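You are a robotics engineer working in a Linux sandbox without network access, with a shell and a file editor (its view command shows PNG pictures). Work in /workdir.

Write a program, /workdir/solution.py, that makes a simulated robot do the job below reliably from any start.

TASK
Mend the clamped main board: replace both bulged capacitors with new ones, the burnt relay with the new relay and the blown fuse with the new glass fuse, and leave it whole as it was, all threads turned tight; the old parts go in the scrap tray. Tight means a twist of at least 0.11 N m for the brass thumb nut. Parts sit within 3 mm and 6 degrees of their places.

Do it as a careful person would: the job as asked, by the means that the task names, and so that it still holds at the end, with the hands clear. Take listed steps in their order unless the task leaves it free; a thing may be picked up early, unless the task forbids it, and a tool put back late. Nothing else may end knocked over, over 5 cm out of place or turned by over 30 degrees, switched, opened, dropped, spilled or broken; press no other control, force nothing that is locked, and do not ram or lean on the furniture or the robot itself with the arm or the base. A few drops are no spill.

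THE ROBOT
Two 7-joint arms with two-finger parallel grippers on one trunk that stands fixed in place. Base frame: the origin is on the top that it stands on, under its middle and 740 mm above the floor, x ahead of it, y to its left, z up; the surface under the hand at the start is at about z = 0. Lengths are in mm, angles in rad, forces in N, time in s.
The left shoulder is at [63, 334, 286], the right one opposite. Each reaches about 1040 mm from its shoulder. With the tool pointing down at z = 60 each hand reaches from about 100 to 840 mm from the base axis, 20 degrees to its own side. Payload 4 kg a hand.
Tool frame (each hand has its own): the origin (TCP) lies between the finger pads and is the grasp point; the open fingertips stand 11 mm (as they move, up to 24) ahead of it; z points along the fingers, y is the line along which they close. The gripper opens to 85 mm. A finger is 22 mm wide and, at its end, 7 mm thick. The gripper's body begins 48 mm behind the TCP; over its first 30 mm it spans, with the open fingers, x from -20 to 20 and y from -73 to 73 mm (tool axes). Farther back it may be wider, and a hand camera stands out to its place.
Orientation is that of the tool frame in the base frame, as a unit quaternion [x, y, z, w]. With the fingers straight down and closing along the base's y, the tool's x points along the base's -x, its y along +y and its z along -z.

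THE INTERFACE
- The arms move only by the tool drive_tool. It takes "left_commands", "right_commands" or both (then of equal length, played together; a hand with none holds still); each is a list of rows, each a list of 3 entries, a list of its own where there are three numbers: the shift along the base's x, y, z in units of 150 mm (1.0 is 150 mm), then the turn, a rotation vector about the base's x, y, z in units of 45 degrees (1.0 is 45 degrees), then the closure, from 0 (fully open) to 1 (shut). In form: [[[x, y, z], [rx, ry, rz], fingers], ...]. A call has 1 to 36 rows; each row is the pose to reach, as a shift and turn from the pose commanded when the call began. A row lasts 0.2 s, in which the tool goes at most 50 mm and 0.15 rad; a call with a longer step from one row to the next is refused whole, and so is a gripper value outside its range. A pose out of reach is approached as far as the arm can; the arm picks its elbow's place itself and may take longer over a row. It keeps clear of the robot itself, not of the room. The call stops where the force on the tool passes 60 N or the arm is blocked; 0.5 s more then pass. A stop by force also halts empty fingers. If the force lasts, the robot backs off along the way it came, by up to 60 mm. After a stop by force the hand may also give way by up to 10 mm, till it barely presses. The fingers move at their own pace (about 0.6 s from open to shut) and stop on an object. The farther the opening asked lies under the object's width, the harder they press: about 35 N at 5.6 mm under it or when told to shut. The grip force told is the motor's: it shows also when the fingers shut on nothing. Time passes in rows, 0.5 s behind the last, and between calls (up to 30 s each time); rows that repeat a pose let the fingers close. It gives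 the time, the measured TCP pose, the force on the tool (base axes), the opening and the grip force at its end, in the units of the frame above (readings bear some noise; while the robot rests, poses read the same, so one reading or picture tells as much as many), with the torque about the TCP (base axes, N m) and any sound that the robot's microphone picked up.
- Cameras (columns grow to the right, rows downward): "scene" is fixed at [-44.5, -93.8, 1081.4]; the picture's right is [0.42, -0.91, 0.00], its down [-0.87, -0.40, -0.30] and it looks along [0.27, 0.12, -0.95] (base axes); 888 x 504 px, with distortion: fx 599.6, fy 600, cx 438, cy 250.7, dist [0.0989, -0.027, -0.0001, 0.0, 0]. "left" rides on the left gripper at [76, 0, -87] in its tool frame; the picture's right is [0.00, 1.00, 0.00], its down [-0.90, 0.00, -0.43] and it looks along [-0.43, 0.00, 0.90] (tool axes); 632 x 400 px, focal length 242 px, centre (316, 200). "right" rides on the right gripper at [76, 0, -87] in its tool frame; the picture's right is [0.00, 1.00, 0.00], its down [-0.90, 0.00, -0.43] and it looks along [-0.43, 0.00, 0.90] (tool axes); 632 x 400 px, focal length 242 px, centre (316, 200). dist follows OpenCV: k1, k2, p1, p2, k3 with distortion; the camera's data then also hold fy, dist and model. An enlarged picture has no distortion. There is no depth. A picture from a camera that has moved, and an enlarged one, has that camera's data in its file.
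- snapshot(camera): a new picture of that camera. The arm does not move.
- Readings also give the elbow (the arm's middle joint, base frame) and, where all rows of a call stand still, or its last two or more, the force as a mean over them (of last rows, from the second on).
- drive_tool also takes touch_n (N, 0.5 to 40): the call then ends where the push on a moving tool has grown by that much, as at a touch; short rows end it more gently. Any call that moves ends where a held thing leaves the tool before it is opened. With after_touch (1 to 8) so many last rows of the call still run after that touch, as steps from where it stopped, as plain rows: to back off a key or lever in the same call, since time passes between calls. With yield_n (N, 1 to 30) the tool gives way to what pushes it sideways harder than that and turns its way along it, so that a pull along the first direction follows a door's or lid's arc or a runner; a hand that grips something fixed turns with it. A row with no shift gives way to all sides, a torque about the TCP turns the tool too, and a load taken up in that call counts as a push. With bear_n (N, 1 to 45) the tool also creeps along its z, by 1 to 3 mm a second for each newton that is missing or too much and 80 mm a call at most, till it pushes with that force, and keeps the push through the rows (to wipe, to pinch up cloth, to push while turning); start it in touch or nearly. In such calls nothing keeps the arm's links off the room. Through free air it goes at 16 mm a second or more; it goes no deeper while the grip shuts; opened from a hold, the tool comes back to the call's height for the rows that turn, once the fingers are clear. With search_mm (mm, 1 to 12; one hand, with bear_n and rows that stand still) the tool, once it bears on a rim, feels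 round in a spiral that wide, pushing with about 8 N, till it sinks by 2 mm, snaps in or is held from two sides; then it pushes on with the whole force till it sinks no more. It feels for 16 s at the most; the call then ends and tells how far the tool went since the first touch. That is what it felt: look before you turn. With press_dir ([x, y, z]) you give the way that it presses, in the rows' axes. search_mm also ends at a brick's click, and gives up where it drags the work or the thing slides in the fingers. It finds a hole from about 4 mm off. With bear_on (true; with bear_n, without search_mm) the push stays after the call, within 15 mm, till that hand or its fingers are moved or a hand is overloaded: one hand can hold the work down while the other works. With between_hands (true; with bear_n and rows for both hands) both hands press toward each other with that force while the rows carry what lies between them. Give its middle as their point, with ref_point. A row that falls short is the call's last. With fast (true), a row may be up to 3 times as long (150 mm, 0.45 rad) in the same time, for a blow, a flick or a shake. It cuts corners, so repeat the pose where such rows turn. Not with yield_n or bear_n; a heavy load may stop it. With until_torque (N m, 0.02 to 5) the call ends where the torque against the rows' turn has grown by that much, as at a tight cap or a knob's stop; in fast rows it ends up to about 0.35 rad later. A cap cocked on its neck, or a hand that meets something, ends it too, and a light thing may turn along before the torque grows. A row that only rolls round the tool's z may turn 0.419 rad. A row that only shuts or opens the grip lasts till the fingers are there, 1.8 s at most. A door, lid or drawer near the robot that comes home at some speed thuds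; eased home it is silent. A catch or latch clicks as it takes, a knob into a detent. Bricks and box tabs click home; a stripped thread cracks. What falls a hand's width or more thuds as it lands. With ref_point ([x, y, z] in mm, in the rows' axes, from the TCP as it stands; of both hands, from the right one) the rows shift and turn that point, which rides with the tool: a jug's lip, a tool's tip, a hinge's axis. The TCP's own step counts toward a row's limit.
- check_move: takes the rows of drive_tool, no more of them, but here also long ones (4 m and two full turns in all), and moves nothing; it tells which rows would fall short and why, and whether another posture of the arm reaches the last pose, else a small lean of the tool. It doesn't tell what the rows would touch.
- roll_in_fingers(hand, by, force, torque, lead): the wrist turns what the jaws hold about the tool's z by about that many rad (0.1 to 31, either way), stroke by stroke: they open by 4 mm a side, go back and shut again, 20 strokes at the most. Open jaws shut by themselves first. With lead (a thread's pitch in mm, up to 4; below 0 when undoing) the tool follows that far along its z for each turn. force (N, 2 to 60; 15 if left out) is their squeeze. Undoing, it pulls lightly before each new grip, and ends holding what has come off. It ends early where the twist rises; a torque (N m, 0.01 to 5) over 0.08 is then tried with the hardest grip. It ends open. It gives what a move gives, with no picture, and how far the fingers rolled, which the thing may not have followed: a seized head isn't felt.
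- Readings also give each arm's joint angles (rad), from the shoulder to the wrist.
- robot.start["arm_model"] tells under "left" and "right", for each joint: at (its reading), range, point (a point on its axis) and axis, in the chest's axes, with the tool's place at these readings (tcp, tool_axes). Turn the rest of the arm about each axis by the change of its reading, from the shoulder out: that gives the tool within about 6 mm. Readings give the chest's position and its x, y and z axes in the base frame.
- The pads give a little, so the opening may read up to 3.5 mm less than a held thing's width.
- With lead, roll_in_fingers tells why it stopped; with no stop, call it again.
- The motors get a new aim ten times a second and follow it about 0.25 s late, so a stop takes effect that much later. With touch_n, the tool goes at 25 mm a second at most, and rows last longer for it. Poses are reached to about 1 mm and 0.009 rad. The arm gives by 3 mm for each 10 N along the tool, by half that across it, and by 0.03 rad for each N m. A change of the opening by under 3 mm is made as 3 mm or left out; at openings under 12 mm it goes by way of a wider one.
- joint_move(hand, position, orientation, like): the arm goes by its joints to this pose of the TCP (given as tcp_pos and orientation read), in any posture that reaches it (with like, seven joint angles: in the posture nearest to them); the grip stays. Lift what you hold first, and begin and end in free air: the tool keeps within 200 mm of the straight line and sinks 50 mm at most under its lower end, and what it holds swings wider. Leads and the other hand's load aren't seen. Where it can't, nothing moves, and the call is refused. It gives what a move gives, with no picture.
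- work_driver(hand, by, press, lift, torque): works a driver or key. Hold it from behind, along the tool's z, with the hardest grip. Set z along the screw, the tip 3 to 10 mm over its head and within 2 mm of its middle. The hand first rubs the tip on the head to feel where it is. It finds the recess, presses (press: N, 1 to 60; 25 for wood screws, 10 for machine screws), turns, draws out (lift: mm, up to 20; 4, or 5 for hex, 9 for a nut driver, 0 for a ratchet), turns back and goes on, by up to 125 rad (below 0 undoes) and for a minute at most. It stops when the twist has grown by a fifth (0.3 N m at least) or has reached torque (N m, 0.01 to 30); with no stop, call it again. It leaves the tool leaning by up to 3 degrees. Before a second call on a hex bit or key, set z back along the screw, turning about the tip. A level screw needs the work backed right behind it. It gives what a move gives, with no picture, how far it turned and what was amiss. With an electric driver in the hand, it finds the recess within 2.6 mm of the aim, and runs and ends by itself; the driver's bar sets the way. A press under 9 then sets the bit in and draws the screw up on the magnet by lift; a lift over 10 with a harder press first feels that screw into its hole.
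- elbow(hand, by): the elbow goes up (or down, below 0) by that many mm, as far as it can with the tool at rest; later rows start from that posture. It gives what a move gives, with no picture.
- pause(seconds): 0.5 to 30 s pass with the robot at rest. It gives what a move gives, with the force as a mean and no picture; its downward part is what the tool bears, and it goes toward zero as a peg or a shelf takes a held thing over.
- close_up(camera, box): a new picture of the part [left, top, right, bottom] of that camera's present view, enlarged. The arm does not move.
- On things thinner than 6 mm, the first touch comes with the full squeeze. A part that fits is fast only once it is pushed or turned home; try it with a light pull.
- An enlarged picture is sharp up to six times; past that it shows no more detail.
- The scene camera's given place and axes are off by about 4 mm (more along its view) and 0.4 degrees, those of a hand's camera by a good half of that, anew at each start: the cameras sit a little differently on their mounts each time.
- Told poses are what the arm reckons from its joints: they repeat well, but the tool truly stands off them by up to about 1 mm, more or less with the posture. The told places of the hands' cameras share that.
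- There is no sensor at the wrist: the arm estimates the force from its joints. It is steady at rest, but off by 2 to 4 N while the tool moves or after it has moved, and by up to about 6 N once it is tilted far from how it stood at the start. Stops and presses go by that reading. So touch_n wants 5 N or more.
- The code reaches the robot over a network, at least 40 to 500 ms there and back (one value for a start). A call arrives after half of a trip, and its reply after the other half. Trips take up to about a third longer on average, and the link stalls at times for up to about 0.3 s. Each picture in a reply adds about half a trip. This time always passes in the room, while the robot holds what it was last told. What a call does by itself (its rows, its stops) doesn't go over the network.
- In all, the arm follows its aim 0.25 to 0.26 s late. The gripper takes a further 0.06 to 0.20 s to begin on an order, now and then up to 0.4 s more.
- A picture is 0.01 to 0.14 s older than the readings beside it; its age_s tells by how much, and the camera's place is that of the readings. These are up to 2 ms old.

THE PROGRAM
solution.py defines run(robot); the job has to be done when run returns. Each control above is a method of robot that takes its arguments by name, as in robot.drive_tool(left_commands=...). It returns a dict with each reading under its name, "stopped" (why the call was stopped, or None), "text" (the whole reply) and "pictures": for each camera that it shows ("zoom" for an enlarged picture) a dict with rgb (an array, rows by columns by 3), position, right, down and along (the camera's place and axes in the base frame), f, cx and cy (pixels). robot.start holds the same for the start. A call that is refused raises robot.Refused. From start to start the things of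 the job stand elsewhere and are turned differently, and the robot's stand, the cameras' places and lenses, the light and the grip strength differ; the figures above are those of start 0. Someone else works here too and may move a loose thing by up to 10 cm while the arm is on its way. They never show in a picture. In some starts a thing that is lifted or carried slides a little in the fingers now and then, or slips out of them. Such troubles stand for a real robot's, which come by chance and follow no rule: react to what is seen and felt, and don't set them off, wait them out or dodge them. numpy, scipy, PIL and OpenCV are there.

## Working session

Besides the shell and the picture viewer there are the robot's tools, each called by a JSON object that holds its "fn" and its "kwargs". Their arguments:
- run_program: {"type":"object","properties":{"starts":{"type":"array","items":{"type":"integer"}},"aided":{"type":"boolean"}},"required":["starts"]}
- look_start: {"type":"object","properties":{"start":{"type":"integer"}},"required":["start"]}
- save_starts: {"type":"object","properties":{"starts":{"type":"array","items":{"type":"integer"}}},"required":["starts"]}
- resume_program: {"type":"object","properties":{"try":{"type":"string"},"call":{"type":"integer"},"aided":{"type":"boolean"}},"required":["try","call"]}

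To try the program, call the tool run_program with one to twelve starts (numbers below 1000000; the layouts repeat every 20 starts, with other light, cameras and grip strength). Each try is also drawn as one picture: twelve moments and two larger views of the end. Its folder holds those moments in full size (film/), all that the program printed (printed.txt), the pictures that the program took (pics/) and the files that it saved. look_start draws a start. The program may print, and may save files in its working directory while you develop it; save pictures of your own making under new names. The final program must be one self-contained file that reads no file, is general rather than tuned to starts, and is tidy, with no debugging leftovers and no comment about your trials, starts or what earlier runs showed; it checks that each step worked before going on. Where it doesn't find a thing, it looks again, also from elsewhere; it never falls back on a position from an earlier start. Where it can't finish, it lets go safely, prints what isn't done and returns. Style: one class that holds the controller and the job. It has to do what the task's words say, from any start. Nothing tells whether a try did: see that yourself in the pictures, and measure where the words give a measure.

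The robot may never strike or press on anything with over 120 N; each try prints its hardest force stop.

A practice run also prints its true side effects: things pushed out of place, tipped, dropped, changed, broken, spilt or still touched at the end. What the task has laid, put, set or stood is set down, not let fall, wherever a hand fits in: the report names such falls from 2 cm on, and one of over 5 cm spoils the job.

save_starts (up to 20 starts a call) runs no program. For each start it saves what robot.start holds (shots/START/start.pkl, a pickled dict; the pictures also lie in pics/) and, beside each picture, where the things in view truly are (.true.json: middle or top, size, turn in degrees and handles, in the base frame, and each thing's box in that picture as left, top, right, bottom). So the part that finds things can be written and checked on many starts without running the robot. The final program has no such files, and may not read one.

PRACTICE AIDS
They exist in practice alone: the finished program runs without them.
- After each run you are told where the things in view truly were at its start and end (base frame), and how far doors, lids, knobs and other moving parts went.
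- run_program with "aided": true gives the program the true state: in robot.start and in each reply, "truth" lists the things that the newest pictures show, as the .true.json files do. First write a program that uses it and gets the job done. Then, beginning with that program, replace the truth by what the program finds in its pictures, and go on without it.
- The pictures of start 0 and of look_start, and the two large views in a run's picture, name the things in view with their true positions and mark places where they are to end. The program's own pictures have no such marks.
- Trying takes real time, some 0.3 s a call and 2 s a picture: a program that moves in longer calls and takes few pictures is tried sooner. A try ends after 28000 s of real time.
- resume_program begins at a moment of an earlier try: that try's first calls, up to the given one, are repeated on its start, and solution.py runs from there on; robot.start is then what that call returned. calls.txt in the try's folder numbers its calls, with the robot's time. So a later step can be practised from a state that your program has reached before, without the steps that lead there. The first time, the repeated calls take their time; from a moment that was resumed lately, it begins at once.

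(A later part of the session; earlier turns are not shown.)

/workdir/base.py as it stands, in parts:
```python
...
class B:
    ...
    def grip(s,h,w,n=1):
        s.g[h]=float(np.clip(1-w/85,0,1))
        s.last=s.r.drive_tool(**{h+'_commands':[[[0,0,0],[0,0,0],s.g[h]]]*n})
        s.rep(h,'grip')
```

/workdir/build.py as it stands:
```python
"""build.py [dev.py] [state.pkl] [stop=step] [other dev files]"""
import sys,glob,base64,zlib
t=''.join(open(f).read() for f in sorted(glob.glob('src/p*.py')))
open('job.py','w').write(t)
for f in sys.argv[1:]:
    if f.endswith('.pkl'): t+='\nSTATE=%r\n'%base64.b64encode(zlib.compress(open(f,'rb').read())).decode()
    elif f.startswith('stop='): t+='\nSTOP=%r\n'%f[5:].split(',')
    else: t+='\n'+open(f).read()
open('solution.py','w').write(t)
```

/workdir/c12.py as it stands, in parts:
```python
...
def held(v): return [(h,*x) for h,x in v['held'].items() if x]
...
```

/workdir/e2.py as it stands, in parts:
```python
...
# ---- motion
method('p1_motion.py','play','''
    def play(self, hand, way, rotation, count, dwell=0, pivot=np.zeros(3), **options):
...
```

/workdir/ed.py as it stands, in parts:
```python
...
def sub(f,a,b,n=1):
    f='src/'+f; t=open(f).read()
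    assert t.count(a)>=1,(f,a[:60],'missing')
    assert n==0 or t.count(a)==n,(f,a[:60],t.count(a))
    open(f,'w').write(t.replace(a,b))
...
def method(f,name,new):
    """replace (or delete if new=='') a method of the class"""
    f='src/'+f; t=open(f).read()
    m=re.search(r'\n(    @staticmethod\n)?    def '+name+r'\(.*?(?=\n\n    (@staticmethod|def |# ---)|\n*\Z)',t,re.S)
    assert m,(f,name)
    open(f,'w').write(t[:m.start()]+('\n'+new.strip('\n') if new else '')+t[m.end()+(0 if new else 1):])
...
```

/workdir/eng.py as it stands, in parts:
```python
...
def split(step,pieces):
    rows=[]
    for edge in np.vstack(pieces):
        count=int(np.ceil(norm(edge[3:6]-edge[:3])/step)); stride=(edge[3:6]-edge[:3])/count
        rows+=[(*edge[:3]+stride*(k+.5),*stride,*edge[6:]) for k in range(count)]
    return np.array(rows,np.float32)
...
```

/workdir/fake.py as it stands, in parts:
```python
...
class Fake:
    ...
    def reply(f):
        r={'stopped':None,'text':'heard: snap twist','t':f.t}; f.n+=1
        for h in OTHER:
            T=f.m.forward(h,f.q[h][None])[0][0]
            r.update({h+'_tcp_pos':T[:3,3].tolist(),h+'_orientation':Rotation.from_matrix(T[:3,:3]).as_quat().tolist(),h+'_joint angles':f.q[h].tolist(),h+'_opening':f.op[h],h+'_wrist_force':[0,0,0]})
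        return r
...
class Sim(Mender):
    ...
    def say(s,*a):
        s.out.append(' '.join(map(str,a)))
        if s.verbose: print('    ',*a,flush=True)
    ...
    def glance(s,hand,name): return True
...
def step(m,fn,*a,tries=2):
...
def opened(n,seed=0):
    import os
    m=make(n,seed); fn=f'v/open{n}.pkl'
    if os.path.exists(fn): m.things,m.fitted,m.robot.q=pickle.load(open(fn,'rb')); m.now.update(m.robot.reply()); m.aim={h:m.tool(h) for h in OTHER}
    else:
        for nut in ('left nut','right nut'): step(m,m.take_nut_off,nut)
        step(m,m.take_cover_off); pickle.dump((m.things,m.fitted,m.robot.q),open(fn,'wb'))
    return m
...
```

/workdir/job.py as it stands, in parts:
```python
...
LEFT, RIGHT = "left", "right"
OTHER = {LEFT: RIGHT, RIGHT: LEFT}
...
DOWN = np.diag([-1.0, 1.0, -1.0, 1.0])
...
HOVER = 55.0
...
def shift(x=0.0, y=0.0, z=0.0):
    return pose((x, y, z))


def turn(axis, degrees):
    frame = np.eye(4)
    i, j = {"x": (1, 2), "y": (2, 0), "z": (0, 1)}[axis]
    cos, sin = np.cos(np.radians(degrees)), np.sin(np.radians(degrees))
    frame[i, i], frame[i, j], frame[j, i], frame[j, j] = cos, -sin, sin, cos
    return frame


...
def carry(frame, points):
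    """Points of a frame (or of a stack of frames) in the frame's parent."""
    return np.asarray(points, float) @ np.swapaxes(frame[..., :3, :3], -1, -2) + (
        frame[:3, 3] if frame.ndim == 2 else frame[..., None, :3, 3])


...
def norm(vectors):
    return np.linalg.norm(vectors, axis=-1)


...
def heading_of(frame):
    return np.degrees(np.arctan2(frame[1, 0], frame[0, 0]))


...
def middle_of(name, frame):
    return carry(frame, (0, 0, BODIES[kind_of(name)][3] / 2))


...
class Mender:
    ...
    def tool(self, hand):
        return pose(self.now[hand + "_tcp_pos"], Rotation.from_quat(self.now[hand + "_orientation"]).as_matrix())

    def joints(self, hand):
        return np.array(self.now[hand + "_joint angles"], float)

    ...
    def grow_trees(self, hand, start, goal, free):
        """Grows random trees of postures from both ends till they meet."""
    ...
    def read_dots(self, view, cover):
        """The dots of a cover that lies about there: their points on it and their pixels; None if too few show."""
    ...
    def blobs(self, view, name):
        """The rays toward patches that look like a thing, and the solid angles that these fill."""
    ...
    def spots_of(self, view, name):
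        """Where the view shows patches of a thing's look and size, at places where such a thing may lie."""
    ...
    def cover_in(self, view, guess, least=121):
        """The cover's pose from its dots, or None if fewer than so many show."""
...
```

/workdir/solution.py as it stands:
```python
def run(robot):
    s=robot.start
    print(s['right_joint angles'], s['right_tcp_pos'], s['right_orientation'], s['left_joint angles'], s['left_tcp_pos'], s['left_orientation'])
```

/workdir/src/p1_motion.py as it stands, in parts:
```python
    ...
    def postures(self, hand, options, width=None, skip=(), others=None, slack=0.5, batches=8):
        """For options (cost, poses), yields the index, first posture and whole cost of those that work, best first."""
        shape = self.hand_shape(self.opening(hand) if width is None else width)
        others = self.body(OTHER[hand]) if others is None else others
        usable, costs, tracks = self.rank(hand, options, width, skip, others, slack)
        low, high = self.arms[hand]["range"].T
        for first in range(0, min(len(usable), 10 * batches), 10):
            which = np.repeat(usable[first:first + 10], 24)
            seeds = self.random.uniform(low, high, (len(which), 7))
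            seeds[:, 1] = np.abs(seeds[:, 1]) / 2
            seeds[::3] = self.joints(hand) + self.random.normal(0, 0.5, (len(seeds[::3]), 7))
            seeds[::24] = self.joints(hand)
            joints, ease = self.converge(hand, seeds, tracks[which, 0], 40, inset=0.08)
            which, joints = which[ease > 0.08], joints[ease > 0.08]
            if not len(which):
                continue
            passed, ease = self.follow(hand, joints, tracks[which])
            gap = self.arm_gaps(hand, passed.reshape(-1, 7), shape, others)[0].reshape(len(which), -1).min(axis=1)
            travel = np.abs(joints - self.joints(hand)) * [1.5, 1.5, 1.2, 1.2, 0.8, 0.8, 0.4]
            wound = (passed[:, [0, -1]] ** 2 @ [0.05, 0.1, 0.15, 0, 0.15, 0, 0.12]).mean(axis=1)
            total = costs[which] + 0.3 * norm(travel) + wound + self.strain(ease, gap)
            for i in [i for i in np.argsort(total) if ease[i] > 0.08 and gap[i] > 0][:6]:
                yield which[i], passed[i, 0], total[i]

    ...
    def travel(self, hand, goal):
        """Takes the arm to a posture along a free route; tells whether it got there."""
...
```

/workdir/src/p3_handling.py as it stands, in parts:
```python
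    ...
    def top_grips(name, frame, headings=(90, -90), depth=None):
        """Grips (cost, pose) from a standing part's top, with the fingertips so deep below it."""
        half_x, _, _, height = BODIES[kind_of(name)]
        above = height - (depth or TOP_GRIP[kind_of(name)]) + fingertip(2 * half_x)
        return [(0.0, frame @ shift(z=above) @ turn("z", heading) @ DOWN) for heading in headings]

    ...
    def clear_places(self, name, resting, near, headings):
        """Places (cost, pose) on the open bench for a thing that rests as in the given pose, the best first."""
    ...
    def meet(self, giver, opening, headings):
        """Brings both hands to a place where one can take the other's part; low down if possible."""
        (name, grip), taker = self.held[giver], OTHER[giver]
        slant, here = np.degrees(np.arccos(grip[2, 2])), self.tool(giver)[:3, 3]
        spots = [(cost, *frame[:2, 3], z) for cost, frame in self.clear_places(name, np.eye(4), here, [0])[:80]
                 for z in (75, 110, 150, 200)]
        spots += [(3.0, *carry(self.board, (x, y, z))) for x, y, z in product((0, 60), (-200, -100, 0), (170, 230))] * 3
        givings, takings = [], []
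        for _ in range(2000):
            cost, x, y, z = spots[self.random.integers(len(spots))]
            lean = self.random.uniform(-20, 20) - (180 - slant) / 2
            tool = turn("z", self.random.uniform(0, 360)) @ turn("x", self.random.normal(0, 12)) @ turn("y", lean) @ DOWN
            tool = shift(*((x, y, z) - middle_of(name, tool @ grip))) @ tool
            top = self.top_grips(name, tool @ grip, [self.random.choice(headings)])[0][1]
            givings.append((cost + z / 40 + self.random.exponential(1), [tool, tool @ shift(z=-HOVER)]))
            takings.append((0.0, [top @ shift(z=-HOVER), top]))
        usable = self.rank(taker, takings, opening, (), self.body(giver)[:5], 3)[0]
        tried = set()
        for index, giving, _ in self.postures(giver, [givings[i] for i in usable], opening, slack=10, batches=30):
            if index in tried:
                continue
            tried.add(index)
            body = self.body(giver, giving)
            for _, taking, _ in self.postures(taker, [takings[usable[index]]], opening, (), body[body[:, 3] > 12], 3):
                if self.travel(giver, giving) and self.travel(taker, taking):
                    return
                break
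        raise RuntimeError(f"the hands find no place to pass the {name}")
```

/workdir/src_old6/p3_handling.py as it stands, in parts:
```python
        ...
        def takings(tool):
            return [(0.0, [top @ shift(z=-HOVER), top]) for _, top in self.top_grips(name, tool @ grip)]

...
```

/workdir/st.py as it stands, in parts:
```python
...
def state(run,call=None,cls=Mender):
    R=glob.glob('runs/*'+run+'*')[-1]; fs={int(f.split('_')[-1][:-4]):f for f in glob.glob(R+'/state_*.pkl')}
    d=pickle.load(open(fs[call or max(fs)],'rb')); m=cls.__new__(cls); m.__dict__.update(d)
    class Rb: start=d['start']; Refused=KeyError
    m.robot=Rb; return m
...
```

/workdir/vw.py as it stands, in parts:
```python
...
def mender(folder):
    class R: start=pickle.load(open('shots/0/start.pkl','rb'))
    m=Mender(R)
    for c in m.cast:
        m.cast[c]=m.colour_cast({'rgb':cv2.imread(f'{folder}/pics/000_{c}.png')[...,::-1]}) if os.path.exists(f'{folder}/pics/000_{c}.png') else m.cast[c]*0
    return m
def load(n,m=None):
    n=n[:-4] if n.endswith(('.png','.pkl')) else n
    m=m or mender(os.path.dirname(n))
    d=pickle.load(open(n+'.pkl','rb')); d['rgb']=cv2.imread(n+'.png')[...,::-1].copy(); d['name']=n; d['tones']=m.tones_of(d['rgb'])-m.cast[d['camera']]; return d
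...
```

```bash
cd /workdir && cat fake.py; cat ed.py
```

```text
"""offline kinematic stand-in for checking the planner: fake.py layouts [seed] [-v]"""
import pickle,json,sys,time,numpy as np,traceback
from job import *
from layouts import LAYOUTS
np.set_printoptions(precision=1,suppress=True,linewidth=200)
class Fake:
    class Refused(Exception): pass
    def __init__(f,s):
        f.start=pickle.load(open(f'shots/{s}/start.pkl','rb')); f.q={h:np.array(f.start[h+'_joint angles']) for h in OTHER}; f.op={h:85. for h in OTHER}; f.t=0; f.want=0; f.n=0
    def reply(f):
        r={'stopped':None,'text':'heard: snap twist','t':f.t}; f.n+=1
        for h in OTHER:
            T=f.m.forward(h,f.q[h][None])[0][0]
            r.update({h+'_tcp_pos':T[:3,3].tolist(),h+'_orientation':Rotation.from_matrix(T[:3,:3]).as_quat().tolist(),h+'_joint angles':f.q[h].tolist(),h+'_opening':f.op[h],h+'_wrist_force':[0,0,0]})
        return r
    def roll_in_fingers(f,**k): return f.reply()
    def joint_move(f,hand,position,orientation,like):
        f.t+=0.8+np.abs(f.q[hand]-like).max()/.35; f.q[hand]=np.array(like); return f.reply()
    def drive_tool(f,left_commands=None,right_commands=None,**kw):
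        h=LEFT if left_commands else RIGHT; rows=left_commands or right_commands
        T=f.m.forward(h,f.q[h][None])[0][0]
        for d,r,c in rows:
            G=pose(T[:3,3]+np.array(d)*150,Rotation.from_rotvec(np.array(r)*np.pi/4).as_matrix()@T[:3,:3])
            q,e=f.m.converge(h,f.q[h][None],G[None],4); f.q[h]=q[0]
            if e[0]<0.03: f.m.say('!!ease',h)
        w=85*(1-c); f.op[h]=w if w>0 else (f.op[h] if f.m.held[h] else f.want); f.t+=.2*len(rows)+.7
        return f.reply()
def lying(nm,c,top,roll=-90):
    h=BODIES[kind_of(nm)][3]
    return shift(*c)@turn('z',top)@turn('y',90)@turn('z',roll)@shift(z=-h/2+3)
class Sim(Mender):
    verbose=False; out=[]
    def say(s,*a):
        s.out.append(' '.join(map(str,a)))
        if s.verbose: print('    ',*a,flush=True)
    def close_on(s,hand,name,frame):
        s.robot.want=np.ptp(extent(name,s.pinched(name,inverse(s.tool(hand))@frame),ACROSS))-1.5; super().close_on(hand,name,frame)
        s.say(hand[0].upper()+'g%.0f'%np.degrees(np.arccos(np.clip(-s.held[hand][1][2,2],-1,1))))
    def glance(s,hand,name): return True
    def measure_hold(s,hand): pass
    def search(s,name): s.astray.discard(name)
    def sight_in_hand(s,looker,frame,name): return frame
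    def find_holes(s,hand,kind,seat): return seat
    def tray_spots(s,h):
        s.work_with(h)
        if not s.view_from(h,middle_of('tray',s.things['tray']),230,slants=(14,26),skip=['tray']): raise NoWay('tray')
        return [(0,carry(s.things['tray'],(x,y,4))) for x in (-42,-21,0,21,42) for y in (-27,0,27)]
    def shows_stripe(s,name):
        F=s.things[name]
        for hand in sorted(OTHER,key=s.height):
            s.work_with(hand)
            if s.view_from(hand,middle_of(name,F),170,np.array([0,25,-25,50,-50]),(42,30),[name]): s.say('view',hand[0],(carry(s.tool(hand),s.mount[hand][:3,3])-middle_of(name,F)).round()); return True
        s.say('NOVIEW'); return True
    def comes_away(s): return True
    def press_home(s,hand,tool,*a,**k): s.glide(hand,tool); return True
    def put(s,hand,places):
        n=s.held[hand][0]; super().put(hand,places)
        if 'new' in n:
            F=s.things[n]; mid=middle_of(n,F)
            if abs(F[2,2])<.7:
                F=squared(n,F,UP); s.things[n]=shift(z=-lowest(n,F,False))@F
            s.say('put',(mid-s.board[:3,3])[:2].round())
    def setup(s,n,rng,moved=False):
        L=LAYOUTS[n]; s.furnish(shift(*L['c'])); B=s.board; half,length,lean=LEAFLET
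        foot=shift(*L['leaf'][0])@turn('z',L['leaf'][1]+90)@shift(x=-96.5)
        s.solids["leaflet"] = [solid(foot @ turn("y", lean), -5, 8, -half - 3, half + 3, 0, length + 3),solid(foot, 0, 193, -half - 3, half + 3, 0, 4),solid(foot, 60, 193, -half - 3, half + 3, 0, 110)]
        s.things['tray']=B@shift(130,250); s.things['foam']=B@shift(38,-260); end=s.things['foam']@shift(*SPARE_FUSE)
        s.things["new fuse"] = end @ turn("x", 90) @ shift(z=-16); s.fitted.add('new fuse'); s.solids["spare clips"] = [solid(end, -7, 7, y, y + 8, -11, 4) for y in (-18, 10)]
        names=iter(REPLACEMENTS.values())
        for k,c,yaw in sorted(L['parts']):
            nm=next(names); s.things[nm]=lying(nm,c,yaw+(188 if k=='relay' else 180))
def make(n,seed=0,cls=Sim):
    f=Fake(n); m=cls(f); f.m=m; m.out=[]; m.now.update(f.reply()); m.random=np.random.default_rng(seed); m.setup(n,m.random); return m
def step(m,fn,*a,tries=2):
    t0=time.time(); t=m.robot.t; m.out=[]; ok=False
    for k in range(tries):
        try: fn(*a); ok=True; break
        except RuntimeError as e:
            m.say('FAIL(%s)'%e)
            if m.verbose: traceback.print_exc(limit=-3)
            m.back_off()
    if not ok: m.held={LEFT:None,RIGHT:None}
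    return f"{'' if ok else 'XXX '}{' '.join(m.out)} {m.robot.t-t:.0f}/{time.time()-t0:.0f}"
def opened(n,seed=0):
    import os
    m=make(n,seed); fn=f'v/open{n}.pkl'
    if os.path.exists(fn): m.things,m.fitted,m.robot.q=pickle.load(open(fn,'rb')); m.now.update(m.robot.reply()); m.aim={h:m.tool(h) for h in OTHER}
    else:
        for nut in ('left nut','right nut'): step(m,m.take_nut_off,nut)
        step(m,m.take_cover_off); pickle.dump((m.things,m.fitted,m.robot.q),open(fn,'wb'))
    return m
def trial(n,seed=0,full=False):
    m=opened(n,seed); olds=[s+' capacitor' for s in np.random.default_rng(seed+n).permutation(['left','middle','right'])[:2]]
    for old,new in zip([*olds,'burnt relay','blown fuse'],REPLACEMENTS.values()):
        if full: print(n,'scrap',old[:5],step(m,m.scrap,old),flush=True)
        else: m.things.pop(old); m.fitted.discard(old)
        if new=='new fuse' and not full: break
        print(n,new[:6],(middle_of(new,m.things[new])-m.board[:3,3])[:2].round(),old[:5],step(m,m.fit,new,old).replace('capacitor','cap'),flush=True)
if __name__=='__main__':
    Sim.verbose='-v' in sys.argv
    for n in eval(sys.argv[1]): trial(n,int(sys.argv[2]) if len(sys.argv)>2 else 0,'-f' in sys.argv)
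import sys
def sub(f,a,b,n=1):
    f='src/'+f; t=open(f).read()
    assert t.count(a)>=1,(f,a[:60],'missing')
    assert n==0 or t.count(a)==n,(f,a[:60],t.count(a))
    open(f,'w').write(t.replace(a,b))
import re
def method(f,name,new):
    """replace (or delete if new=='') a method of the class"""
    f='src/'+f; t=open(f).read()
    m=re.search(r'\n(    @staticmethod\n)?    def '+name+r'\(.*?(?=\n\n    (@staticmethod|def |# ---)|\n*\Z)',t,re.S)
    assert m,(f,name)
    open(f,'w').write(t[:m.start()]+('\n'+new.strip('\n') if new else '')+t[m.end()+(0 if new else 1):])
def after(f,name,new):
    f='src/'+f; t=open(f).read()
    m=re.search(r'\n(    @staticmethod\n)?    def '+name+r'\(.*?(?=\n\n    (@staticmethod|def |# ---)|\n*\Z)',t,re.S)
    assert m,(f,name)
    open(f,'w').write(t[:m.end()]+'\n\n'+new.strip('\n')+t[m.end():])
```

```bash
cd /workdir && python3 build.py && python3 - <<'E'
s=open('fake.py').read()
s=s.replace("f.q[hand]=np.array(like); return f.reply()","f.q[hand]=np.array(like)\n        if position[2]>560 or position[0]<0: f.m.say('WILD')\n        return f.reply()")
s=s.replace("    def glance(s,hand,name)","    def grow_trees(s,*a): s.say('RRT'); return super().grow_trees(*a)\n    def glance(s,hand,name)")
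s=s.replace("skip=['tray']","skip=s.things")
open('fake.py','w').write(s)
E
cat > fk.sh <<'E'
export OMP_NUM_THREADS=1
python3 fake.py 'range(0,20,2)' $2 -f > v/fk_$1_a.txt 2>&1 &
python3 fake.py 'range(1,20,2)' $2 -f > v/fk_$1_b.txt 2>&1
wait
cat v/fk_$1_?.txt > v/fk_$1.txt
echo steps $(wc -l < v/fk_$1.txt) RRT $(grep -o RRT v/fk_$1.txt | wc -l) WILD $(grep -o WILD v/fk_$1.txt | wc -l) wildsteps $(grep -c WILD v/fk_$1.txt) FAIL $(grep -c FAIL v/fk_$1.txt) XXX $(grep -c XXX v/fk_$1.txt) time $(awk '{split($NF,a,"/"); t+=a[1]; r+=a[2]} END {print t, r}' v/fk_$1.txt)
E
timeout 570 bash fk.sh base 0
```

```text
steps 160 RRT 116 WILD 154 wildsteps 24 FAIL 1 XXX 0 time 7283 539
```

```bash
cd /workdir && grep -E 'WILD|FAIL' v/fk_base.txt | cut -c1-220; echo; grep -c RRT v/fk_base.txt
```

```text
0 first  [-108. -301.] right Rg120 RRT WILD WILD WILD Lg0 RRT WILD WILD WILD view l [-73. -87. 126.] 71/9
0 new re [ -43. -164.] burnt Lg90 put [-100. -180.] Rg105 RRT WILD WILD WILD WILD WILD Lg0 RRT WILD WILD 90/10
4 first  [ -87. -288.] left  RRT Lg90 RRT WILD WILD Rg0 RRT WILD view r [-73.  87. 126.] 62/4
4 new re [ 208. -296.] burnt Rg105 RRT WILD Lg0 RRT WILD WILD WILD 73/8
6 first  [   3. -184.] left  Rg90 RRT RRT WILD WILD WILD Lg0 RRT WILD WILD WILD view l [-73. -87. 126.] 82/11
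6 second [ 196. -168.] middl Rg90 RRT WILD WILD WILD Lg0 RRT WILD WILD WILD view l [-103.  -48.  126.] 85/7
6 new re [  52. -183.] burnt Rg90 put [-130. -180.] Rg90 RRT RRT WILD WILD WILD WILD Lg0 RRT WILD WILD WILD WILD 95/14
10 second [  73. -317.] middl Rg90 RRT WILD WILD WILD WILD WILD Lg0 RRT RRT RRT RRT RRT FAIL(the left hand has no free way) RRT WILD WILD WILD WILD WILD WILD WILD RRT view l [-103.  -48.  126.] 95/29
12 first  [-128. -148.] middl Rg120 RRT WILD WILD WILD WILD WILD WILD Lg0 RRT WILD WILD view l [-73. -87. 126.] 89/8
14 new re [  35. -199.] burnt Rg90 put [-130. -120.] Rg90 RRT WILD WILD WILD WILD WILD WILD WILD Lg0 RRT WILD WILD 91/10
16 second [  51. -165.] left  Rg105 RRT WILD WILD WILD WILD Lg0 RRT WILD WILD view l [-103.  -48.  126.] 81/5
18 first  [ -79. -128.] left  Rg105 RRT WILD WILD WILD WILD WILD WILD Lg0 RRT RRT RRT WILD WILD WILD WILD view l [-73. -87. 126.] 91/15
18 second [   5. -201.] right Rg90 put [-130. -180.] Rg90 RRT WILD WILD WILD WILD WILD WILD Lg0 RRT WILD WILD WILD view l [-55. -65. 147.] 100/9
18 new re [-118.  -56.] burnt Rg90 RRT WILD WILD WILD WILD Lg0 RRT WILD WILD WILD 87/7
1 new re [  88. -193.] burnt Rg90 RRT WILD WILD WILD WILD Lg0 RRT WILD WILD WILD WILD 73/8
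3 first  [-130. -148.] right Rg90 RRT RRT WILD WILD WILD WILD Lg0 RRT WILD WILD view l [-73. -87. 126.] 78/12
5 first  [  70. -213.] middl Rg90 put [ -10. -360.] Rg105 RRT WILD WILD WILD Lg0 RRT RRT RRT RRT RRT WILD WILD WILD view l [-73. -87. 126.] 107/27
5 second [ 183. -310.] right Rg90 RRT WILD WILD WILD WILD WILD Lg0 RRT RRT WILD WILD view l [-73. -87. 126.] 76/12
7 second [ -97. -333.] right Rg120 RRT WILD Lg0 RRT WILD WILD view l [-73. -87. 126.] 69/7
13 new re [ -47. -154.] burnt Lg90 put [-100. -180.] Lg90 RRT WILD Rg0 RRT 84/10
15 new re [ -37. -323.] burnt RRT Lg105 RRT RRT WILD WILD WILD Rg0 RRT WILD WILD WILD WILD 79/10
15 scrap blown RRT WILD WILD Lg45 RRT WILD WILD 53/6
17 first  [-132.  -43.] left  Rg90 RRT WILD WILD Lg0 RRT WILD WILD WILD WILD view l [-73. -87. 126.] 72/6
19 second [ -84. -191.] middl Rg90 RRT WILD WILD Lg0 RRT WILD WILD WILD view l [-73. -87. 126.] 81/7

57
```

```bash
cd /workdir && cat > e.py <<'E'
from ed import *
sub('p1_motion.py','total = costs[which] + 0.3 * norm(travel) + wound','total = costs[which] + 0.12 * norm(travel) ** 2 + wound')
sub('p3_handling.py','''        tried = set()
        for index, giving, _ in self.postures(giver, [givings[i] for i in usable], opening, slack=10, batches=30):
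            if index in tried:
                continue
            tried.add(index)
            body = self.body(giver, giving)
            for _, taking, _ in self.postures(taker, [takings[usable[index]]], opening, (), body[body[:, 3] > 12], 3):
                if self.travel(giver, giving) and self.travel(taker, taking):
                    return
                break
''','''        tried, meetings = set(), []
        for index, giving, cost in self.postures(giver, [givings[i] for i in usable], opening, slack=10, batches=30):
            if index not in tried and len(meetings) < 12:
                tried.add(index)
                body = self.body(giver, giving)
                found = self.postures(taker, [takings[usable[index]]], opening, (), body[body[:, 3] > 12], 3)
                meetings += [(cost + 2 * more, giving, taking) for _, taking, more in islice(found, 1)]
            if len(meetings) == 12: break
        for _, giving, taking in sorted(meetings, key=lambda meeting: meeting[0])[:5]:
            if self.travel(giver, giving) and self.travel(taker, taking):
                return
''')
E
PYTHONPATH=. python3 e.py && python3 build.py && timeout 579 bash fk.sh n1 0;  grep -E 'WILD|FAIL' v/fk_n1.txt | cut -c1-220
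```

```text
steps 160 RRT 114 WILD 128 wildsteps 23 FAIL 0 XXX 0 time 7173 593
0 first  [-108. -301.] right Rg120 RRT WILD WILD WILD WILD WILD Lg0 RRT WILD WILD WILD view l [-73. -87. 126.] 70/8
0 new re [ -43. -164.] burnt Lg90 put [-100. -180.] Rg105 RRT WILD WILD WILD WILD Lg0 RRT WILD WILD 89/10
6 first  [   3. -184.] left  Rg90 RRT WILD WILD WILD WILD Lg0 RRT RRT RRT WILD WILD view l [-73. -87. 126.] 70/19
6 new re [  52. -183.] burnt Rg90 put [-130. -180.] Rg90 RRT RRT WILD WILD WILD WILD WILD Lg0 RRT WILD WILD WILD 91/19
8 new re [177. -97.] burnt Rg90 put [ 170. -180.] RRT Rg90 RRT RRT WILD WILD Lg0 RRT WILD WILD WILD 103/12
10 first  [-116. -132.] right Rg105 RRT WILD WILD WILD Lg0 RRT WILD WILD view l [-73. -87. 126.] 66/10
12 first  [-128. -148.] middl Rg120 RRT WILD WILD WILD WILD Lg0 RRT WILD WILD WILD WILD view l [-73. -87. 126.] 86/12
12 second [ -80. -225.] right RRT Lg90 RRT WILD Rg0 RRT view r [-73.  87. 126.] 76/5
14 new re [  35. -199.] burnt Rg90 put [-130. -120.] Rg90 RRT WILD WILD WILD WILD Lg0 RRT RRT WILD WILD WILD 86/14
18 first  [ -79. -128.] left  Rg105 RRT WILD WILD Lg0 RRT RRT WILD WILD WILD view l [-73. -87. 126.] 85/10
18 second [   5. -201.] right Rg90 put [-130. -180.] Rg90 RRT WILD WILD WILD WILD WILD Lg0 RRT RRT WILD WILD view l [-73. -87. 126.] 98/15
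18 new re [-118.  -56.] burnt Rg90 RRT WILD WILD WILD WILD Lg0 RRT WILD WILD WILD WILD 80/6
1 new re [  88. -193.] burnt Rg90 RRT WILD WILD WILD WILD Lg0 RRT WILD WILD WILD 79/7
3 first  [-130. -148.] right Rg90 RRT WILD WILD WILD Lg0 RRT WILD WILD WILD WILD view l [-103.  -48.  126.] 90/7
3 second [-117.  -86.] middl Rg105 RRT WILD WILD WILD WILD WILD Lg0 RRT WILD WILD view l [-73. -87. 126.] 74/6
5 first  [  70. -213.] middl Rg90 put [ -70. -360.] Rg105 RRT WILD WILD WILD WILD Lg0 RRT WILD WILD WILD view l [-73. -87. 126.] 97/12
5 new re [-130.    9.] burnt Rg90 RRT Lg0 RRT WILD WILD WILD 57/6
7 first  [-126. -185.] left  Rg90 RRT WILD WILD Lg0 RRT RRT RRT RRT WILD WILD view l [-73. -87. 126.] 72/23
7 second [ -97. -333.] right RRT Rg120 RRT WILD WILD Lg0 RRT WILD WILD view l [-73. -87. 126.] 63/11
7 new re [-86. -67.] burnt Rg105 RRT WILD Lg0 RRT 58/8
9 new fu [ -46. -260.] blown Lg135 WILD 38/1
17 first  [-132.  -43.] left  Rg90 RRT WILD WILD WILD WILD WILD Lg0 RRT WILD WILD view l [-73. -87. 126.] 71/8
19 second [ -84. -191.] middl Rg90 RRT WILD WILD WILD WILD Lg0 RRT WILD WILD view l [-73. -87. 126.] 74/9
```

```bash
cd /workdir && cat > t1.py <<'E'
from fake import *
class S(Sim):
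    def travel(s,h,g):
        a=s.joints(h); n=len(s.out); r=super().travel(h,g)
        T=s.tool(h)
        if sys._getframe(1).f_code.co_name in('meet','approach'): print(sys._getframe(1).f_code.co_name,h[0],a.round(1),'->',np.round(g,1),T[:3,3].round(),'z',T[:3,2].round(1),'x',T[:3,0].round(1),' '.join(s.out[n:]))
        return r
for n in (0,6,10,17):
    m=opened(n,0); m.__class__=S
    olds=[s+' capacitor' for s in np.random.default_rng(n).permutation(['left','middle','right'])[:2]]
    m.things.pop(olds[0]); m.fitted.discard(olds[0])
    print(n,step(m,m.fit,'first new capacitor',olds[0]))
print(m.arms[LEFT]['range'])
E
OMP_NUM_THREADS=1 python3 t1.py | cut -c1-200
```

```text
approach r [-0.7  0.4 -0.5  2.2  0.4  0.6  0.7] -> [ 0.2  0.6 -0.7  2.4  0.4  0.9 -0.5] [ 153. -252.   83.] z [-0.4 -0.3 -0.9] x [ 0.6  0.6 -0.5] 
meet r [ 0.2  0.6 -0.7  2.4  0.4  0.9 -0.6] -> [ 0.4  0.9 -0.5  1.4 -0.   1.7 -0.5] [270. -58. 178.] z [-0.7 -0.2 -0.7] x [ 0.6  0.3 -0.7] 
meet l [-0.4  0.1  0.   1.6  0.   1.5 -2. ] -> [-0.8 -1.8 -1.3  1.4 -0.5  1.6 -1.2] [ 171. -100.  192.] z [ 0.9  0.4 -0.3] x [0.3 0.1 1. ] RRT WILD WILD WILD
approach l [-0.8 -1.8 -1.3  1.5 -0.6  1.4 -1.2] -> [ 0.4  0.5 -0.9  2.   0.5  0.8 -0. ] [219. -79. 177.] z [ 0.9  0.4 -0.3] x [0.3 0.1 1. ] RRT
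approach l [-0.8 -1.8 -1.3  1.5 -0.6  1.4 -1.2] -> [ 0.2  0.8 -1.3  2.   0.9  1.1 -0.4] [219. -79. 177.] z [ 0.9  0.4 -0.3] x [0.3 0.1 1. ] RRT
approach l [-0.8 -1.8 -1.3  1.5 -0.6  1.4 -1.2] -> [ 0.2  0.9 -1.4  2.   1.   1.2 -0.5] [240.  12. 134.] z [ 0.  0. -1.] x [-0. -1. -0.] RRT WILD WILD WILD WILD WILD
approach l [ 0.2  0.9 -1.4  2.   1.   1.2 -0.5] -> [ 0.8  0.7 -0.9  1.8  0.8  1.4  0.2] [236.   7. 141.] z [ 0.3  0.4 -0.9] x [-0.6 -0.7 -0.5] 
0 Rg120 RRT WILD WILD WILD Lg0 RRT RRT RRT WILD WILD WILD WILD WILD view l [-73. -87. 126.] 71/14
approach r [-0.2  0.4 -0.3  2.2  0.2  0.6 -0.3] -> [ 0.2  0.6 -1.1  2.4  1.4  0.7 -0.4] [270. -94.  84.] z [ 0.2  0.1 -1. ] x [-0.4  0.9 -0. ] 
meet r [ 0.2  0.6 -1.1  2.4  1.4  0.7 -0.4] -> [ 0.3  0.7 -0.6  1.9  0.1  1.1 -0.7] [215. -94. 118.] z [-0.5 -0.1 -0.8] x [ 0.8  0.2 -0.5] 
meet l [-0.4  0.1  0.   1.6  0.   1.5  2. ] -> [-0.6 -1.7 -1.3  1.5 -0.7  1.4 -1. ] [ 125. -114.  151.] z [ 0.8  0.2 -0.5] x [ 0.5 -0.1  0.8] RRT WILD WILD
approach l [-0.7 -1.7 -1.4  1.6 -0.8  1.3 -0.9] -> [ 0.4  0.3 -0.3  2.2  0.1  0.7  0.7] [290. 134. 134.] z [-0. -0. -1.] x [-0. -1.  0.] RRT WILD WILD
approach l [ 0.4  0.3 -0.3  2.2  0.1  0.7  0.7] -> [ 0.9  0.4 -0.4  2.1  0.7  1.   0.5] [286. 128. 141.] z [ 0.3  0.4 -0.9] x [-0.6 -0.7 -0.5] 
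6 Rg90 RRT WILD WILD Lg0 RRT WILD WILD view l [-73. -87. 126.] 64/7
approach r [-0.2  0.4  0.2  2.1 -0.1  0.6  0.5] -> [ 1.   0.5 -0.4  2.2  0.3  0.8 -0.2] [127. -79.  83.] z [-0.  -0.3 -1. ] x [ 0.2  1.  -0.3] 
meet r [ 1.   0.5 -0.4  2.2  0.3  0.8 -0.2] -> [ 0.6  0.6 -0.1  2.  -0.3  1.1 -0.3] [ 167. -114.  116.] z [-0.6 -0.2 -0.8] x [ 0.8  0.2 -0.6] 
meet l [-0.4  0.1  0.   1.6  0.   1.5  2. ] -> [-0.6 -1.8 -1.1  1.3 -0.8  1.7 -1.3] [  70. -136.  142.] z [ 0.9  0.2 -0.4] x [0.4 0.1 0.9] RRT WILD WILD WILD WILD WILD
approach l [-0.7 -1.9 -1.2  1.4 -0.8  1.6 -1.2] -> [-2.  -0.4 -3.   2.  -0.1  0.7  0.7] [ 119. -125.  120.] z [ 0.9  0.2 -0.4] x [0.4 0.1 0.9] RRT
approach l [-0.7 -1.9 -1.2  1.4 -0.8  1.6 -1.2] -> [-1.8 -0.4 -2.7  2.   2.9 -0.8 -2.3] [ 119. -125.  120.] z [ 0.9  0.2 -0.4] x [0.4 0.1 0.9] RRT
approach l [-0.7 -1.9 -1.2  1.4 -0.8  1.6 -1.2] -> [ 0.8  0.4 -0.3  2.  -3.  -0.7 -2.8] [240.  12. 134.] z [-0.  0. -1.] x [-0. -1. -0.] RRT WILD WILD WILD WILD WILD WILD WILD WILD
approach l [ 0.8  0.4 -0.3  2.  -3.  -0.7 -2.8] -> [ 1.   0.5 -0.6  2.2 -2.1 -0.9 -2.4] [233.  12. 141.] z [ 0.5 -0.  -0.9] x [-0.9 -0.  -0.5] 
10 Rg105 RRT WILD WILD WILD WILD WILD Lg0 RRT RRT RRT WILD WILD WILD WILD WILD WILD WILD WILD view l [-114.    0.  126.] 76/13
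approach r [-0.3  0.5 -0.4  2.   0.3  0.7  0.5] -> [ 0.9  0.6 -0.6  2.   0.5  0.7  0.5] [146.  49.  81.] z [ 0. -0. -1.] x [-0.7  0.7 -0. ] 
meet r [ 0.9  0.6 -0.6  2.   0.5  0.7  0.5] -> [ 0.8  0.7 -0.2  1.7 -0.1  1.4 -0.4] [180. -59. 150.] z [-0.5 -0.4 -0.8] x [ 0.7  0.3 -0.6] 
meet l [-0.4  0.1  0.   1.6  0.   1.5 -2. ] -> [ 1.6  0.9 -0.6  1.4  0.9  1.8  0.3] [106. -97. 201.] z [ 0.7  0.3 -0.6] x [-0.5 -0.4 -0.8] RRT WILD
approach l [ 1.5  0.9 -0.6  1.5  0.9  1.7  0.3] -> [ 0.5  0.3 -0.3  2.2  0.1  0.7 -2.4] [290. 134. 134.] z [-0.  0. -1.] x [-0.  1.  0.] 
approach l [ 0.5  0.3 -0.3  2.2  0.1  0.7 -2.4] -> [ 0.9  0.3 -0.4  2.3  0.9  0.8  0.7] [285. 131. 141.] z [ 0.4  0.2 -0.9] x [-0.8 -0.4 -0.5] 
17 Rg90 RRT WILD Lg0 view l [-103.  -48.  126.] 64/6
[[-3.1  3.1]
 [-2.2  2.2]
 [-3.1  3.1]
 [ 0.   2.5]
 [-3.1  3.1]
 [-2.   2. ]
 [-3.1  3.1]]
```

```bash
cd /workdir && cat > t1.py <<'E'
from fake import *
class S(Sim):
    def postures(s,hand,options,*a,**k):
        f=sys._getframe(1)
        for r in super().postures(hand,options,*a,**k):
            if len(options)==1 and s.inmeet: print('   take',round(r[2],1),r[1].round(1),options[0][1][1][:3,3].round(),'z',options[0][1][1][:3,2].round(1),'x',options[0][1][1][:3,0].round(1))
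            yield r
    inmeet=False
    def rank(s,hand,options,*a):
        r=super().rank(hand,options,*a)
        if s.inmeet and len(options)>1: print('rank',hand,len(options),len(r[0]))
        return r
    def meet(s,*a): s.inmeet=True; print('headings',a); super().meet(*a); s.inmeet=False
for n in (0,6,10):
    m=opened(n,0); m.__class__=S
    olds=[s+' capacitor' for s in np.random.default_rng(n).permutation(['left','middle','right'])[:2]]
    m.things.pop(olds[0]); m.fitted.discard(olds[0])
    print(n,step(m,m.fit,'first new capacitor',olds[0]))
E
OMP_NUM_THREADS=1 python3 t1.py | cut -c1-200
```

```text
headings ('right', 34.0, [90, -90])
rank left 2000 290
rank right 290 20
   take 2.1 [-0.8 -1.8 -1.3  1.4 -0.5  1.6 -1.2] [219. -79. 177.] z [ 0.9  0.4 -0.3] x [0.3 0.1 1. ]
   take 2.4 [ 0.8  0.3 -1.1  2.2  1.5  0.9 -2. ] [ 228. -157.  245.] z [ 0.5 -0.5 -0.6] x [ 0.4 -0.5  0.8]
   take 3.1 [ 0.5  0.7 -1.6  2.4  1.9  1.4 -2.4] [ 229. -154.  243.] z [ 0.5 -0.7 -0.6] x [ 0.5 -0.3  0.8]
   take 3.2 [-0.8 -1.4 -2.4  1.1  0.3  1.5 -2. ] [ 118. -182.   82.] z [ 1.   0.1 -0.3] x [ 0.3 -0.1  0.9]
0 Rg120 RRT WILD WILD WILD Lg0 RRT RRT RRT WILD WILD WILD WILD WILD view l [-73. -87. 126.] 71/14
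headings ('right', 34.0, [90, -90])
rank left 2000 634
rank right 634 127
   take 3.3 [-0.9 -1.4 -2.1  1.1 -0.1  1.6 -2. ] [ 142. -110.   86.] z [ 0.8  0.4 -0.5] x [0.4 0.3 0.9]
   take 2.1 [-0.6 -1.7 -1.3  1.5 -0.7  1.4 -1. ] [ 171. -104.  122.] z [ 0.8  0.2 -0.5] x [ 0.5 -0.1  0.8]
   take 2.8 [ 0.9  1.  -1.1  2.2 -1.  -1.5  0.8] [ 238. -235.  123.] z [ 0.5 -0.6 -0.6] x [ 0.4 -0.4  0.8]
   take 1.6 [ 0.6  1.1 -0.3  1.1 -0.5  1.8 -0.4] [211. -70. 120.] z [-0.9  0.  -0.4] x [ 0.4 -0.3 -0.9]
   take 3.0 [ 1.2  0.9 -1.   1.5  1.3  1.9 -2.2] [ 273. -124.  185.] z [ 0.7  0.2 -0.6] x [ 0.7 -0.2  0.7]
   take 1.8 [ 0.7  0.6 -1.2  2.2  1.6  1.2  1.2] [ 276. -111.  187.] z [ 0.6 -0.4 -0.7] x [-0.4  0.6 -0.7]
   take 1.6 [ 1.2  0.6 -0.6  1.9  1.2  1.5  1.3] [332. -24. 184.] z [ 0.8  0.2 -0.6] x [-0.6  0.6 -0.6]
   take 2.9 [ 1.5  0.8 -0.3  1.7  0.9  1.6 -2.3] [272. -28. 182.] z [ 0.8  0.4 -0.5] x [ 0.6 -0.1  0.8]
   take 2.4 [-0.1 -0.6 -1.   2.3 -1.   0.7  0.8] [154. -57. 219.] z [ 0.3 -0.5 -0.8] x [ 0.4 -0.7  0.6]
   take 1.7 [ 1.4  0.7 -0.9  1.5  0.9  1.8  0.9] [ 146. -103.  218.] z [ 0.6  0.1 -0.8] x [-0.8  0.1 -0.6]
   take 3.1 [-0.8 -1.7 -1.   1.5 -0.9  1.4 -0.9] [ 269. -123.  240.] z [ 0.9  0.1 -0.4] x [0.4 0.1 0.9]
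   take 1.4 [ 0.9  0.3 -0.7  1.8  0.9  1.1 -1.4] [ 278. -115.  250.] z [ 0.5 -0.2 -0.8] x [ 0.7 -0.5  0.5]
6 Rg90 RRT WILD WILD Lg0 RRT WILD WILD view l [-73. -87. 126.] 64/7
headings ('right', 34.0, [90, -90])
rank left 2000 429
rank right 429 53
   take 2.4 [-0.6 -1.8 -1.1  1.3 -0.8  1.7 -1.3] [ 119. -125.  120.] z [ 0.9  0.2 -0.4] x [0.4 0.1 0.9]
   take 5.3 [-2.8  1.6  1.6  2.3 -0.4  1.3 -0.9] [118. 180. 157.] z [ 1.   0.  -0.3] x [ 0.3 -0.4  0.9]
   take 3.0 [-0.8 -1.6 -1.1  1.5 -0.8  1.6 -0.7] [223. -77. 184.] z [ 0.7  0.3 -0.6] x [ 0.7 -0.1  0.7]
   take 2.7 [ 1.1  0.5 -0.9  1.7 -2.  -1.3  1.2] [ 226. -164.  248.] z [ 0.6 -0.2 -0.8] x [ 0.7 -0.3  0.6]
   take 3.3 [-0.2 -0.9 -1.1  2.4 -0.6  0.4 -0.2] [282.  36. 244.] z [ 0.8 -0.3 -0.6] x [ 0.5 -0.3  0.8]
   take 2.9 [ 1.1  0.7 -1.1  1.6 -1.9 -1.7  0.8] [ 224. -167.  247.] z [ 0.7 -0.1 -0.7] x [0.7 0.  0.7]
   take 1.3 [-0.3  0.1 -0.3  2.4 -1.1  1.1  2. ] [299.  48. 245.] z [ 0.  -0.8 -0.6] x [ 0.3 -0.6  0.8]
   take 1.9 [-0.4 -0.2 -0.6  2.3 -0.9  0.9 -1.7] [296.  43. 249.] z [ 0.2 -0.6 -0.8] x [-0.3  0.7 -0.6]
10 Rg105 RRT WILD WILD WILD WILD WILD Lg0 RRT RRT RRT WILD WILD WILD WILD WILD WILD WILD WILD view l [-114.    0.  126.] 76/12
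```

```bash
cd /workdir && cat > e.py <<'E'
from ed import *
sub('p1_motion.py','''            wound = (passed[:, [0, -1]] ** 2 @ [0.05, 0.1, 0.15, 0, 0.15, 0, 0.12]).mean(axis=1)
''','''            wound = (passed[:, [0, -1]] ** 2 @ [0.05, 0.1, 0.15, 0, 0.15, 0, 0.12]).mean(axis=1)
            wound += 3 * np.maximum(0, -0.4 - joints[:, 1])  # an upper arm that leans back has to swing wide to get there
''')
method('p3_handling.py','meet','''
    def meetings(self, giver, opening, headings):
        """Yields the cost and both arms' postures of places where one hand can take the other's part; low ones first."""
        (name, grip), taker = self.held[giver], OTHER[giver]
        slant, here = np.degrees(np.arccos(grip[2, 2])), self.tool(giver)[:3, 3]
        spots = [(cost, *frame[:2, 3], z) for cost, frame in self.clear_places(name, np.eye(4), here, [0])[:80]
                 for z in (75, 110, 150, 200)]
        spots += [(3.0, *carry(self.board, (x, y, z))) for x, y, z in product((0, 60), (-200, -100, 0), (170, 230))] * 3
        givings, takings = [], []
        for _ in range(4000):
            cost, x, y, z = spots[self.random.integers(len(spots))]
            lean = self.random.uniform(-20, 20) - (180 - slant) / 2
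            tool = turn("z", self.random.uniform(0, 360)) @ turn("x", self.random.normal(0, 12)) @ turn("y", lean) @ DOWN
            tool = shift(*((x, y, z) - middle_of(name, tool @ grip))) @ tool
            top = self.top_grips(name, tool @ grip, [self.random.choice(headings)])[0][1]
            givings.append((cost + z / 40 + self.random.exponential(1), [tool, tool @ shift(z=-HOVER)]))
            takings.append((0.0, [top @ shift(z=-HOVER), top]))
        usable, tried = self.rank(taker, takings, opening, (), self.body(giver)[:5], 3)[0], set()
        for index, giving, cost in self.postures(giver, [givings[i] for i in usable], opening, slack=10, batches=30):
            if index not in tried:
                tried.add(index)
                body = self.body(giver, giving)
                found = self.postures(taker, [takings[usable[index]]], opening, (), body[body[:, 3] > 12], 3)
                yield from ((cost + 2 * more, giving, taking) for _, taking, more in islice(found, 1))

    def meet(self, giver, opening, headings):
        for _, giving, taking in sorted(islice(self.meetings(giver, opening, headings), 12), key=lambda each: each[0])[:5]:
            if self.travel(giver, giving) and self.travel(OTHER[giver], taking):
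                return
        raise RuntimeError(f"the hands find no place to pass the {self.held[giver][0]}")
''')
E
PYTHONPATH=. python3 e.py && python3 build.py && timeout 579 bash fk.sh n2 0;  grep -E 'WILD|FAIL' v/fk_n2.txt | cut -c1-220
```

```text
steps 160 RRT 75 WILD 15 wildsteps 6 FAIL 0 XXX 0 time 6793 496
0 first  [-108. -301.] right Rg120 RRT RRT RRT WILD WILD WILD Lg0 RRT WILD WILD view l [-73. -87. 126.] 69/11
4 second [ -33. -329.] middl Rg70 put [  20. -360.] RRT WILD Lg90 RRT Rg0 view r [-73.  87. 126.] 86/8
6 first  [   3. -184.] left  Rg90 Lg0 RRT WILD WILD view l [-73. -87. 126.] 59/8
12 new re [ -94. -316.] burnt RRT Lg105 RRT RRT WILD Rg0 RRT 76/6
16 new re [ 207. -301.] burnt Rg70 put [ 230. -330.] Rg90 RRT WILD Lg0 82/7
19 first  [-132.  -25.] left  Rg90 Lg0 RRT WILD WILD WILD WILD WILD view l [-73. -87. 126.] 72/8
```

```bash
cd /workdir && cat > t1.py <<'E'
from st import *
for run,call,r in (('020_start457',178,range(44,57)),('020_start451',None,range(44,57))):
  m=mender('runs/'+run)
  for k in r:
    f=glob.glob(f'runs/{run}/v{k:03d}*search*.png')
    if not f: continue
    v=load(f[0],m); last=v['things']['cover']; o=[]
    for h in (0,20,40):
        g=shift(*last[:2,3],h)@turn('z',heading_of(last)); d=m.read_dots(v,g); c=m.cover_in(v,g,30)
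        d2=c is not None and m.read_dots(v,c)
        o.append((d and len(d[0]), d2 and len(d2[0]), None if c is None else (middle_of('cover',c).round().tolist(),round(np.degrees(np.arccos(c[2,2]))))))
    print(k,v['camera'],*o)
E
python3 t1.py
```

```text
44 right (97, 88, ([289.0, -114.0, 55.0], 7)) (87, 88, ([291.0, -127.0, 53.0], 7)) (77, 88, ([291.0, -127.0, 54.0], 7))
45 left (None, False, None) (None, False, None) (None, False, None)
46 scene (None, False, None) (None, False, None) (None, False, None)
47 right (41, 33, ([270.0, -51.0, 68.0], 32)) (38, 34, ([270.0, -51.0, 68.0], 32)) (32, 33, ([271.0, -44.0, 68.0], 29))
48 right (None, False, None) (None, False, None) (None, False, None)
49 right (95, 86, ([290.0, -121.0, 54.0], 8)) (90, 87, ([291.0, -127.0, 53.0], 7)) (78, 87, ([291.0, -128.0, 53.0], 7))
50 right (None, False, None) (None, False, None) (None, False, None)
51 right (None, False, None) (None, False, None) (None, False, None)
52 right (None, False, None) (None, False, None) (None, False, None)
53 right (None, False, None) (None, False, None) (None, False, None)
54 right (None, False, None) (None, False, None) (None, False, None)
55 right (None, False, None) (None, False, None) (None, False, None)
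56 right (None, False, None) (None, False, None) (None, False, None)
44 right (126, 126, ([240.0, -132.0, 53.0], 8)) (126, 126, ([240.0, -132.0, 53.0], 8)) (126, 126, ([240.0, -132.0, 53.0], 8))
45 left (None, False, None) (None, False, None) (None, False, None)
46 scene (None, False, None) (None, False, None) (None, False, None)
47 right (126, 125, ([239.0, -132.0, 53.0], 8)) (124, 125, ([239.0, -132.0, 53.0], 8)) (120, 125, ([239.0, -132.0, 53.0], 8))
48 right (None, False, None) (None, False, None) (None, False, None)
49 right (119, 119, ([239.0, -132.0, 53.0], 8)) (119, 119, ([239.0, -132.0, 53.0], 8)) (119, 119, ([239.0, -132.0, 53.0], 8))
50 right (None, False, None) (None, False, None) (None, False, None)
51 right (82, 71, ([240.0, -133.0, 53.0], 8)) (80, 71, ([240.0, -133.0, 53.0], 8)) (66, 71, ([240.0, -133.0, 53.0], 8))
52 right (80, 76, ([243.0, -151.0, 50.0], 8)) (79, 77, ([238.0, -132.0, 52.0], 8)) (76, 77, ([238.0, -132.0, 52.0], 8))
53 right (None, False, None) (None, False, None) (None, False, None)
54 right (None, False, None) (None, False, None) (None, False, None)
55 right (None, False, None) (None, False, None) (None, False, None)
56 left (None, False, None) (None, False, None) (None, False, None)
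```

```bash
cd /workdir && cat > t1.py <<'E'
from st import *
run='020_start442'; m=state(run,491); m0=mender('runs/'+run)
print({k:middle_of(k,F).round() for k,F in m.things.items()},m.astray)
for k in (125,126,128,129,133):
    v=load(glob.glob(f'runs/{run}/v{k:03d}*.png')[0],m0); eye=v['pose'][:3,3]
    print(k,[s.round() for s in m.spots_of(v,'new relay')])
    for ray,f in zip(*m.blobs(v,'new relay')):
        p=eye+ray*(14-eye[2])/ray[2]
        if norm(p[:2]-(368,299))<40: print('   blob',p.round(),f*norm(p-eye)**2/(28*26))
E
python3 t1.py
```

```text
{'blown fuse': array([140.,  80.,  46.]), 'middle capacitor': array([189.,  98.,  56.]), 'tray': array([319., 330.,  14.]), 'foam': array([ 224., -180.,   10.]), 'new fuse': array([ 140., -180.,   31.]), 'left nut': array([ 329., -102.,    9.]), 'right nut': array([ 419., -280.,    8.]), 'cover': array([ 417., -401.,   25.]), 'first bulged capacitor': array([299., 305.,  26.]), 'first new capacitor': array([189., 134.,  56.]), 'second bulged capacitor': array([340., 358.,  23.]), 'second new capacitor': array([189.,  62.,  56.]), 'burnt relay': array([360., 303.,  24.]), 'new relay': array([478., 321., 160.])} {'new relay'}
125 []
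   blob [366. 297.  14.] 0.7332769432110919
126 [array([326., 127.,  59.])]
   blob [364. 306.  14.] 0.6636407605382293
128 []
   blob [364. 301.  14.] 1.1377651909797126
129 [array([182., 162.,  42.])]
   blob [365. 300.  14.] 1.1047299417575362
133 [array([188., 150.,  43.]), array([188., -46.,  42.])]
   blob [363. 299.  14.] 0.8273825496283174
```

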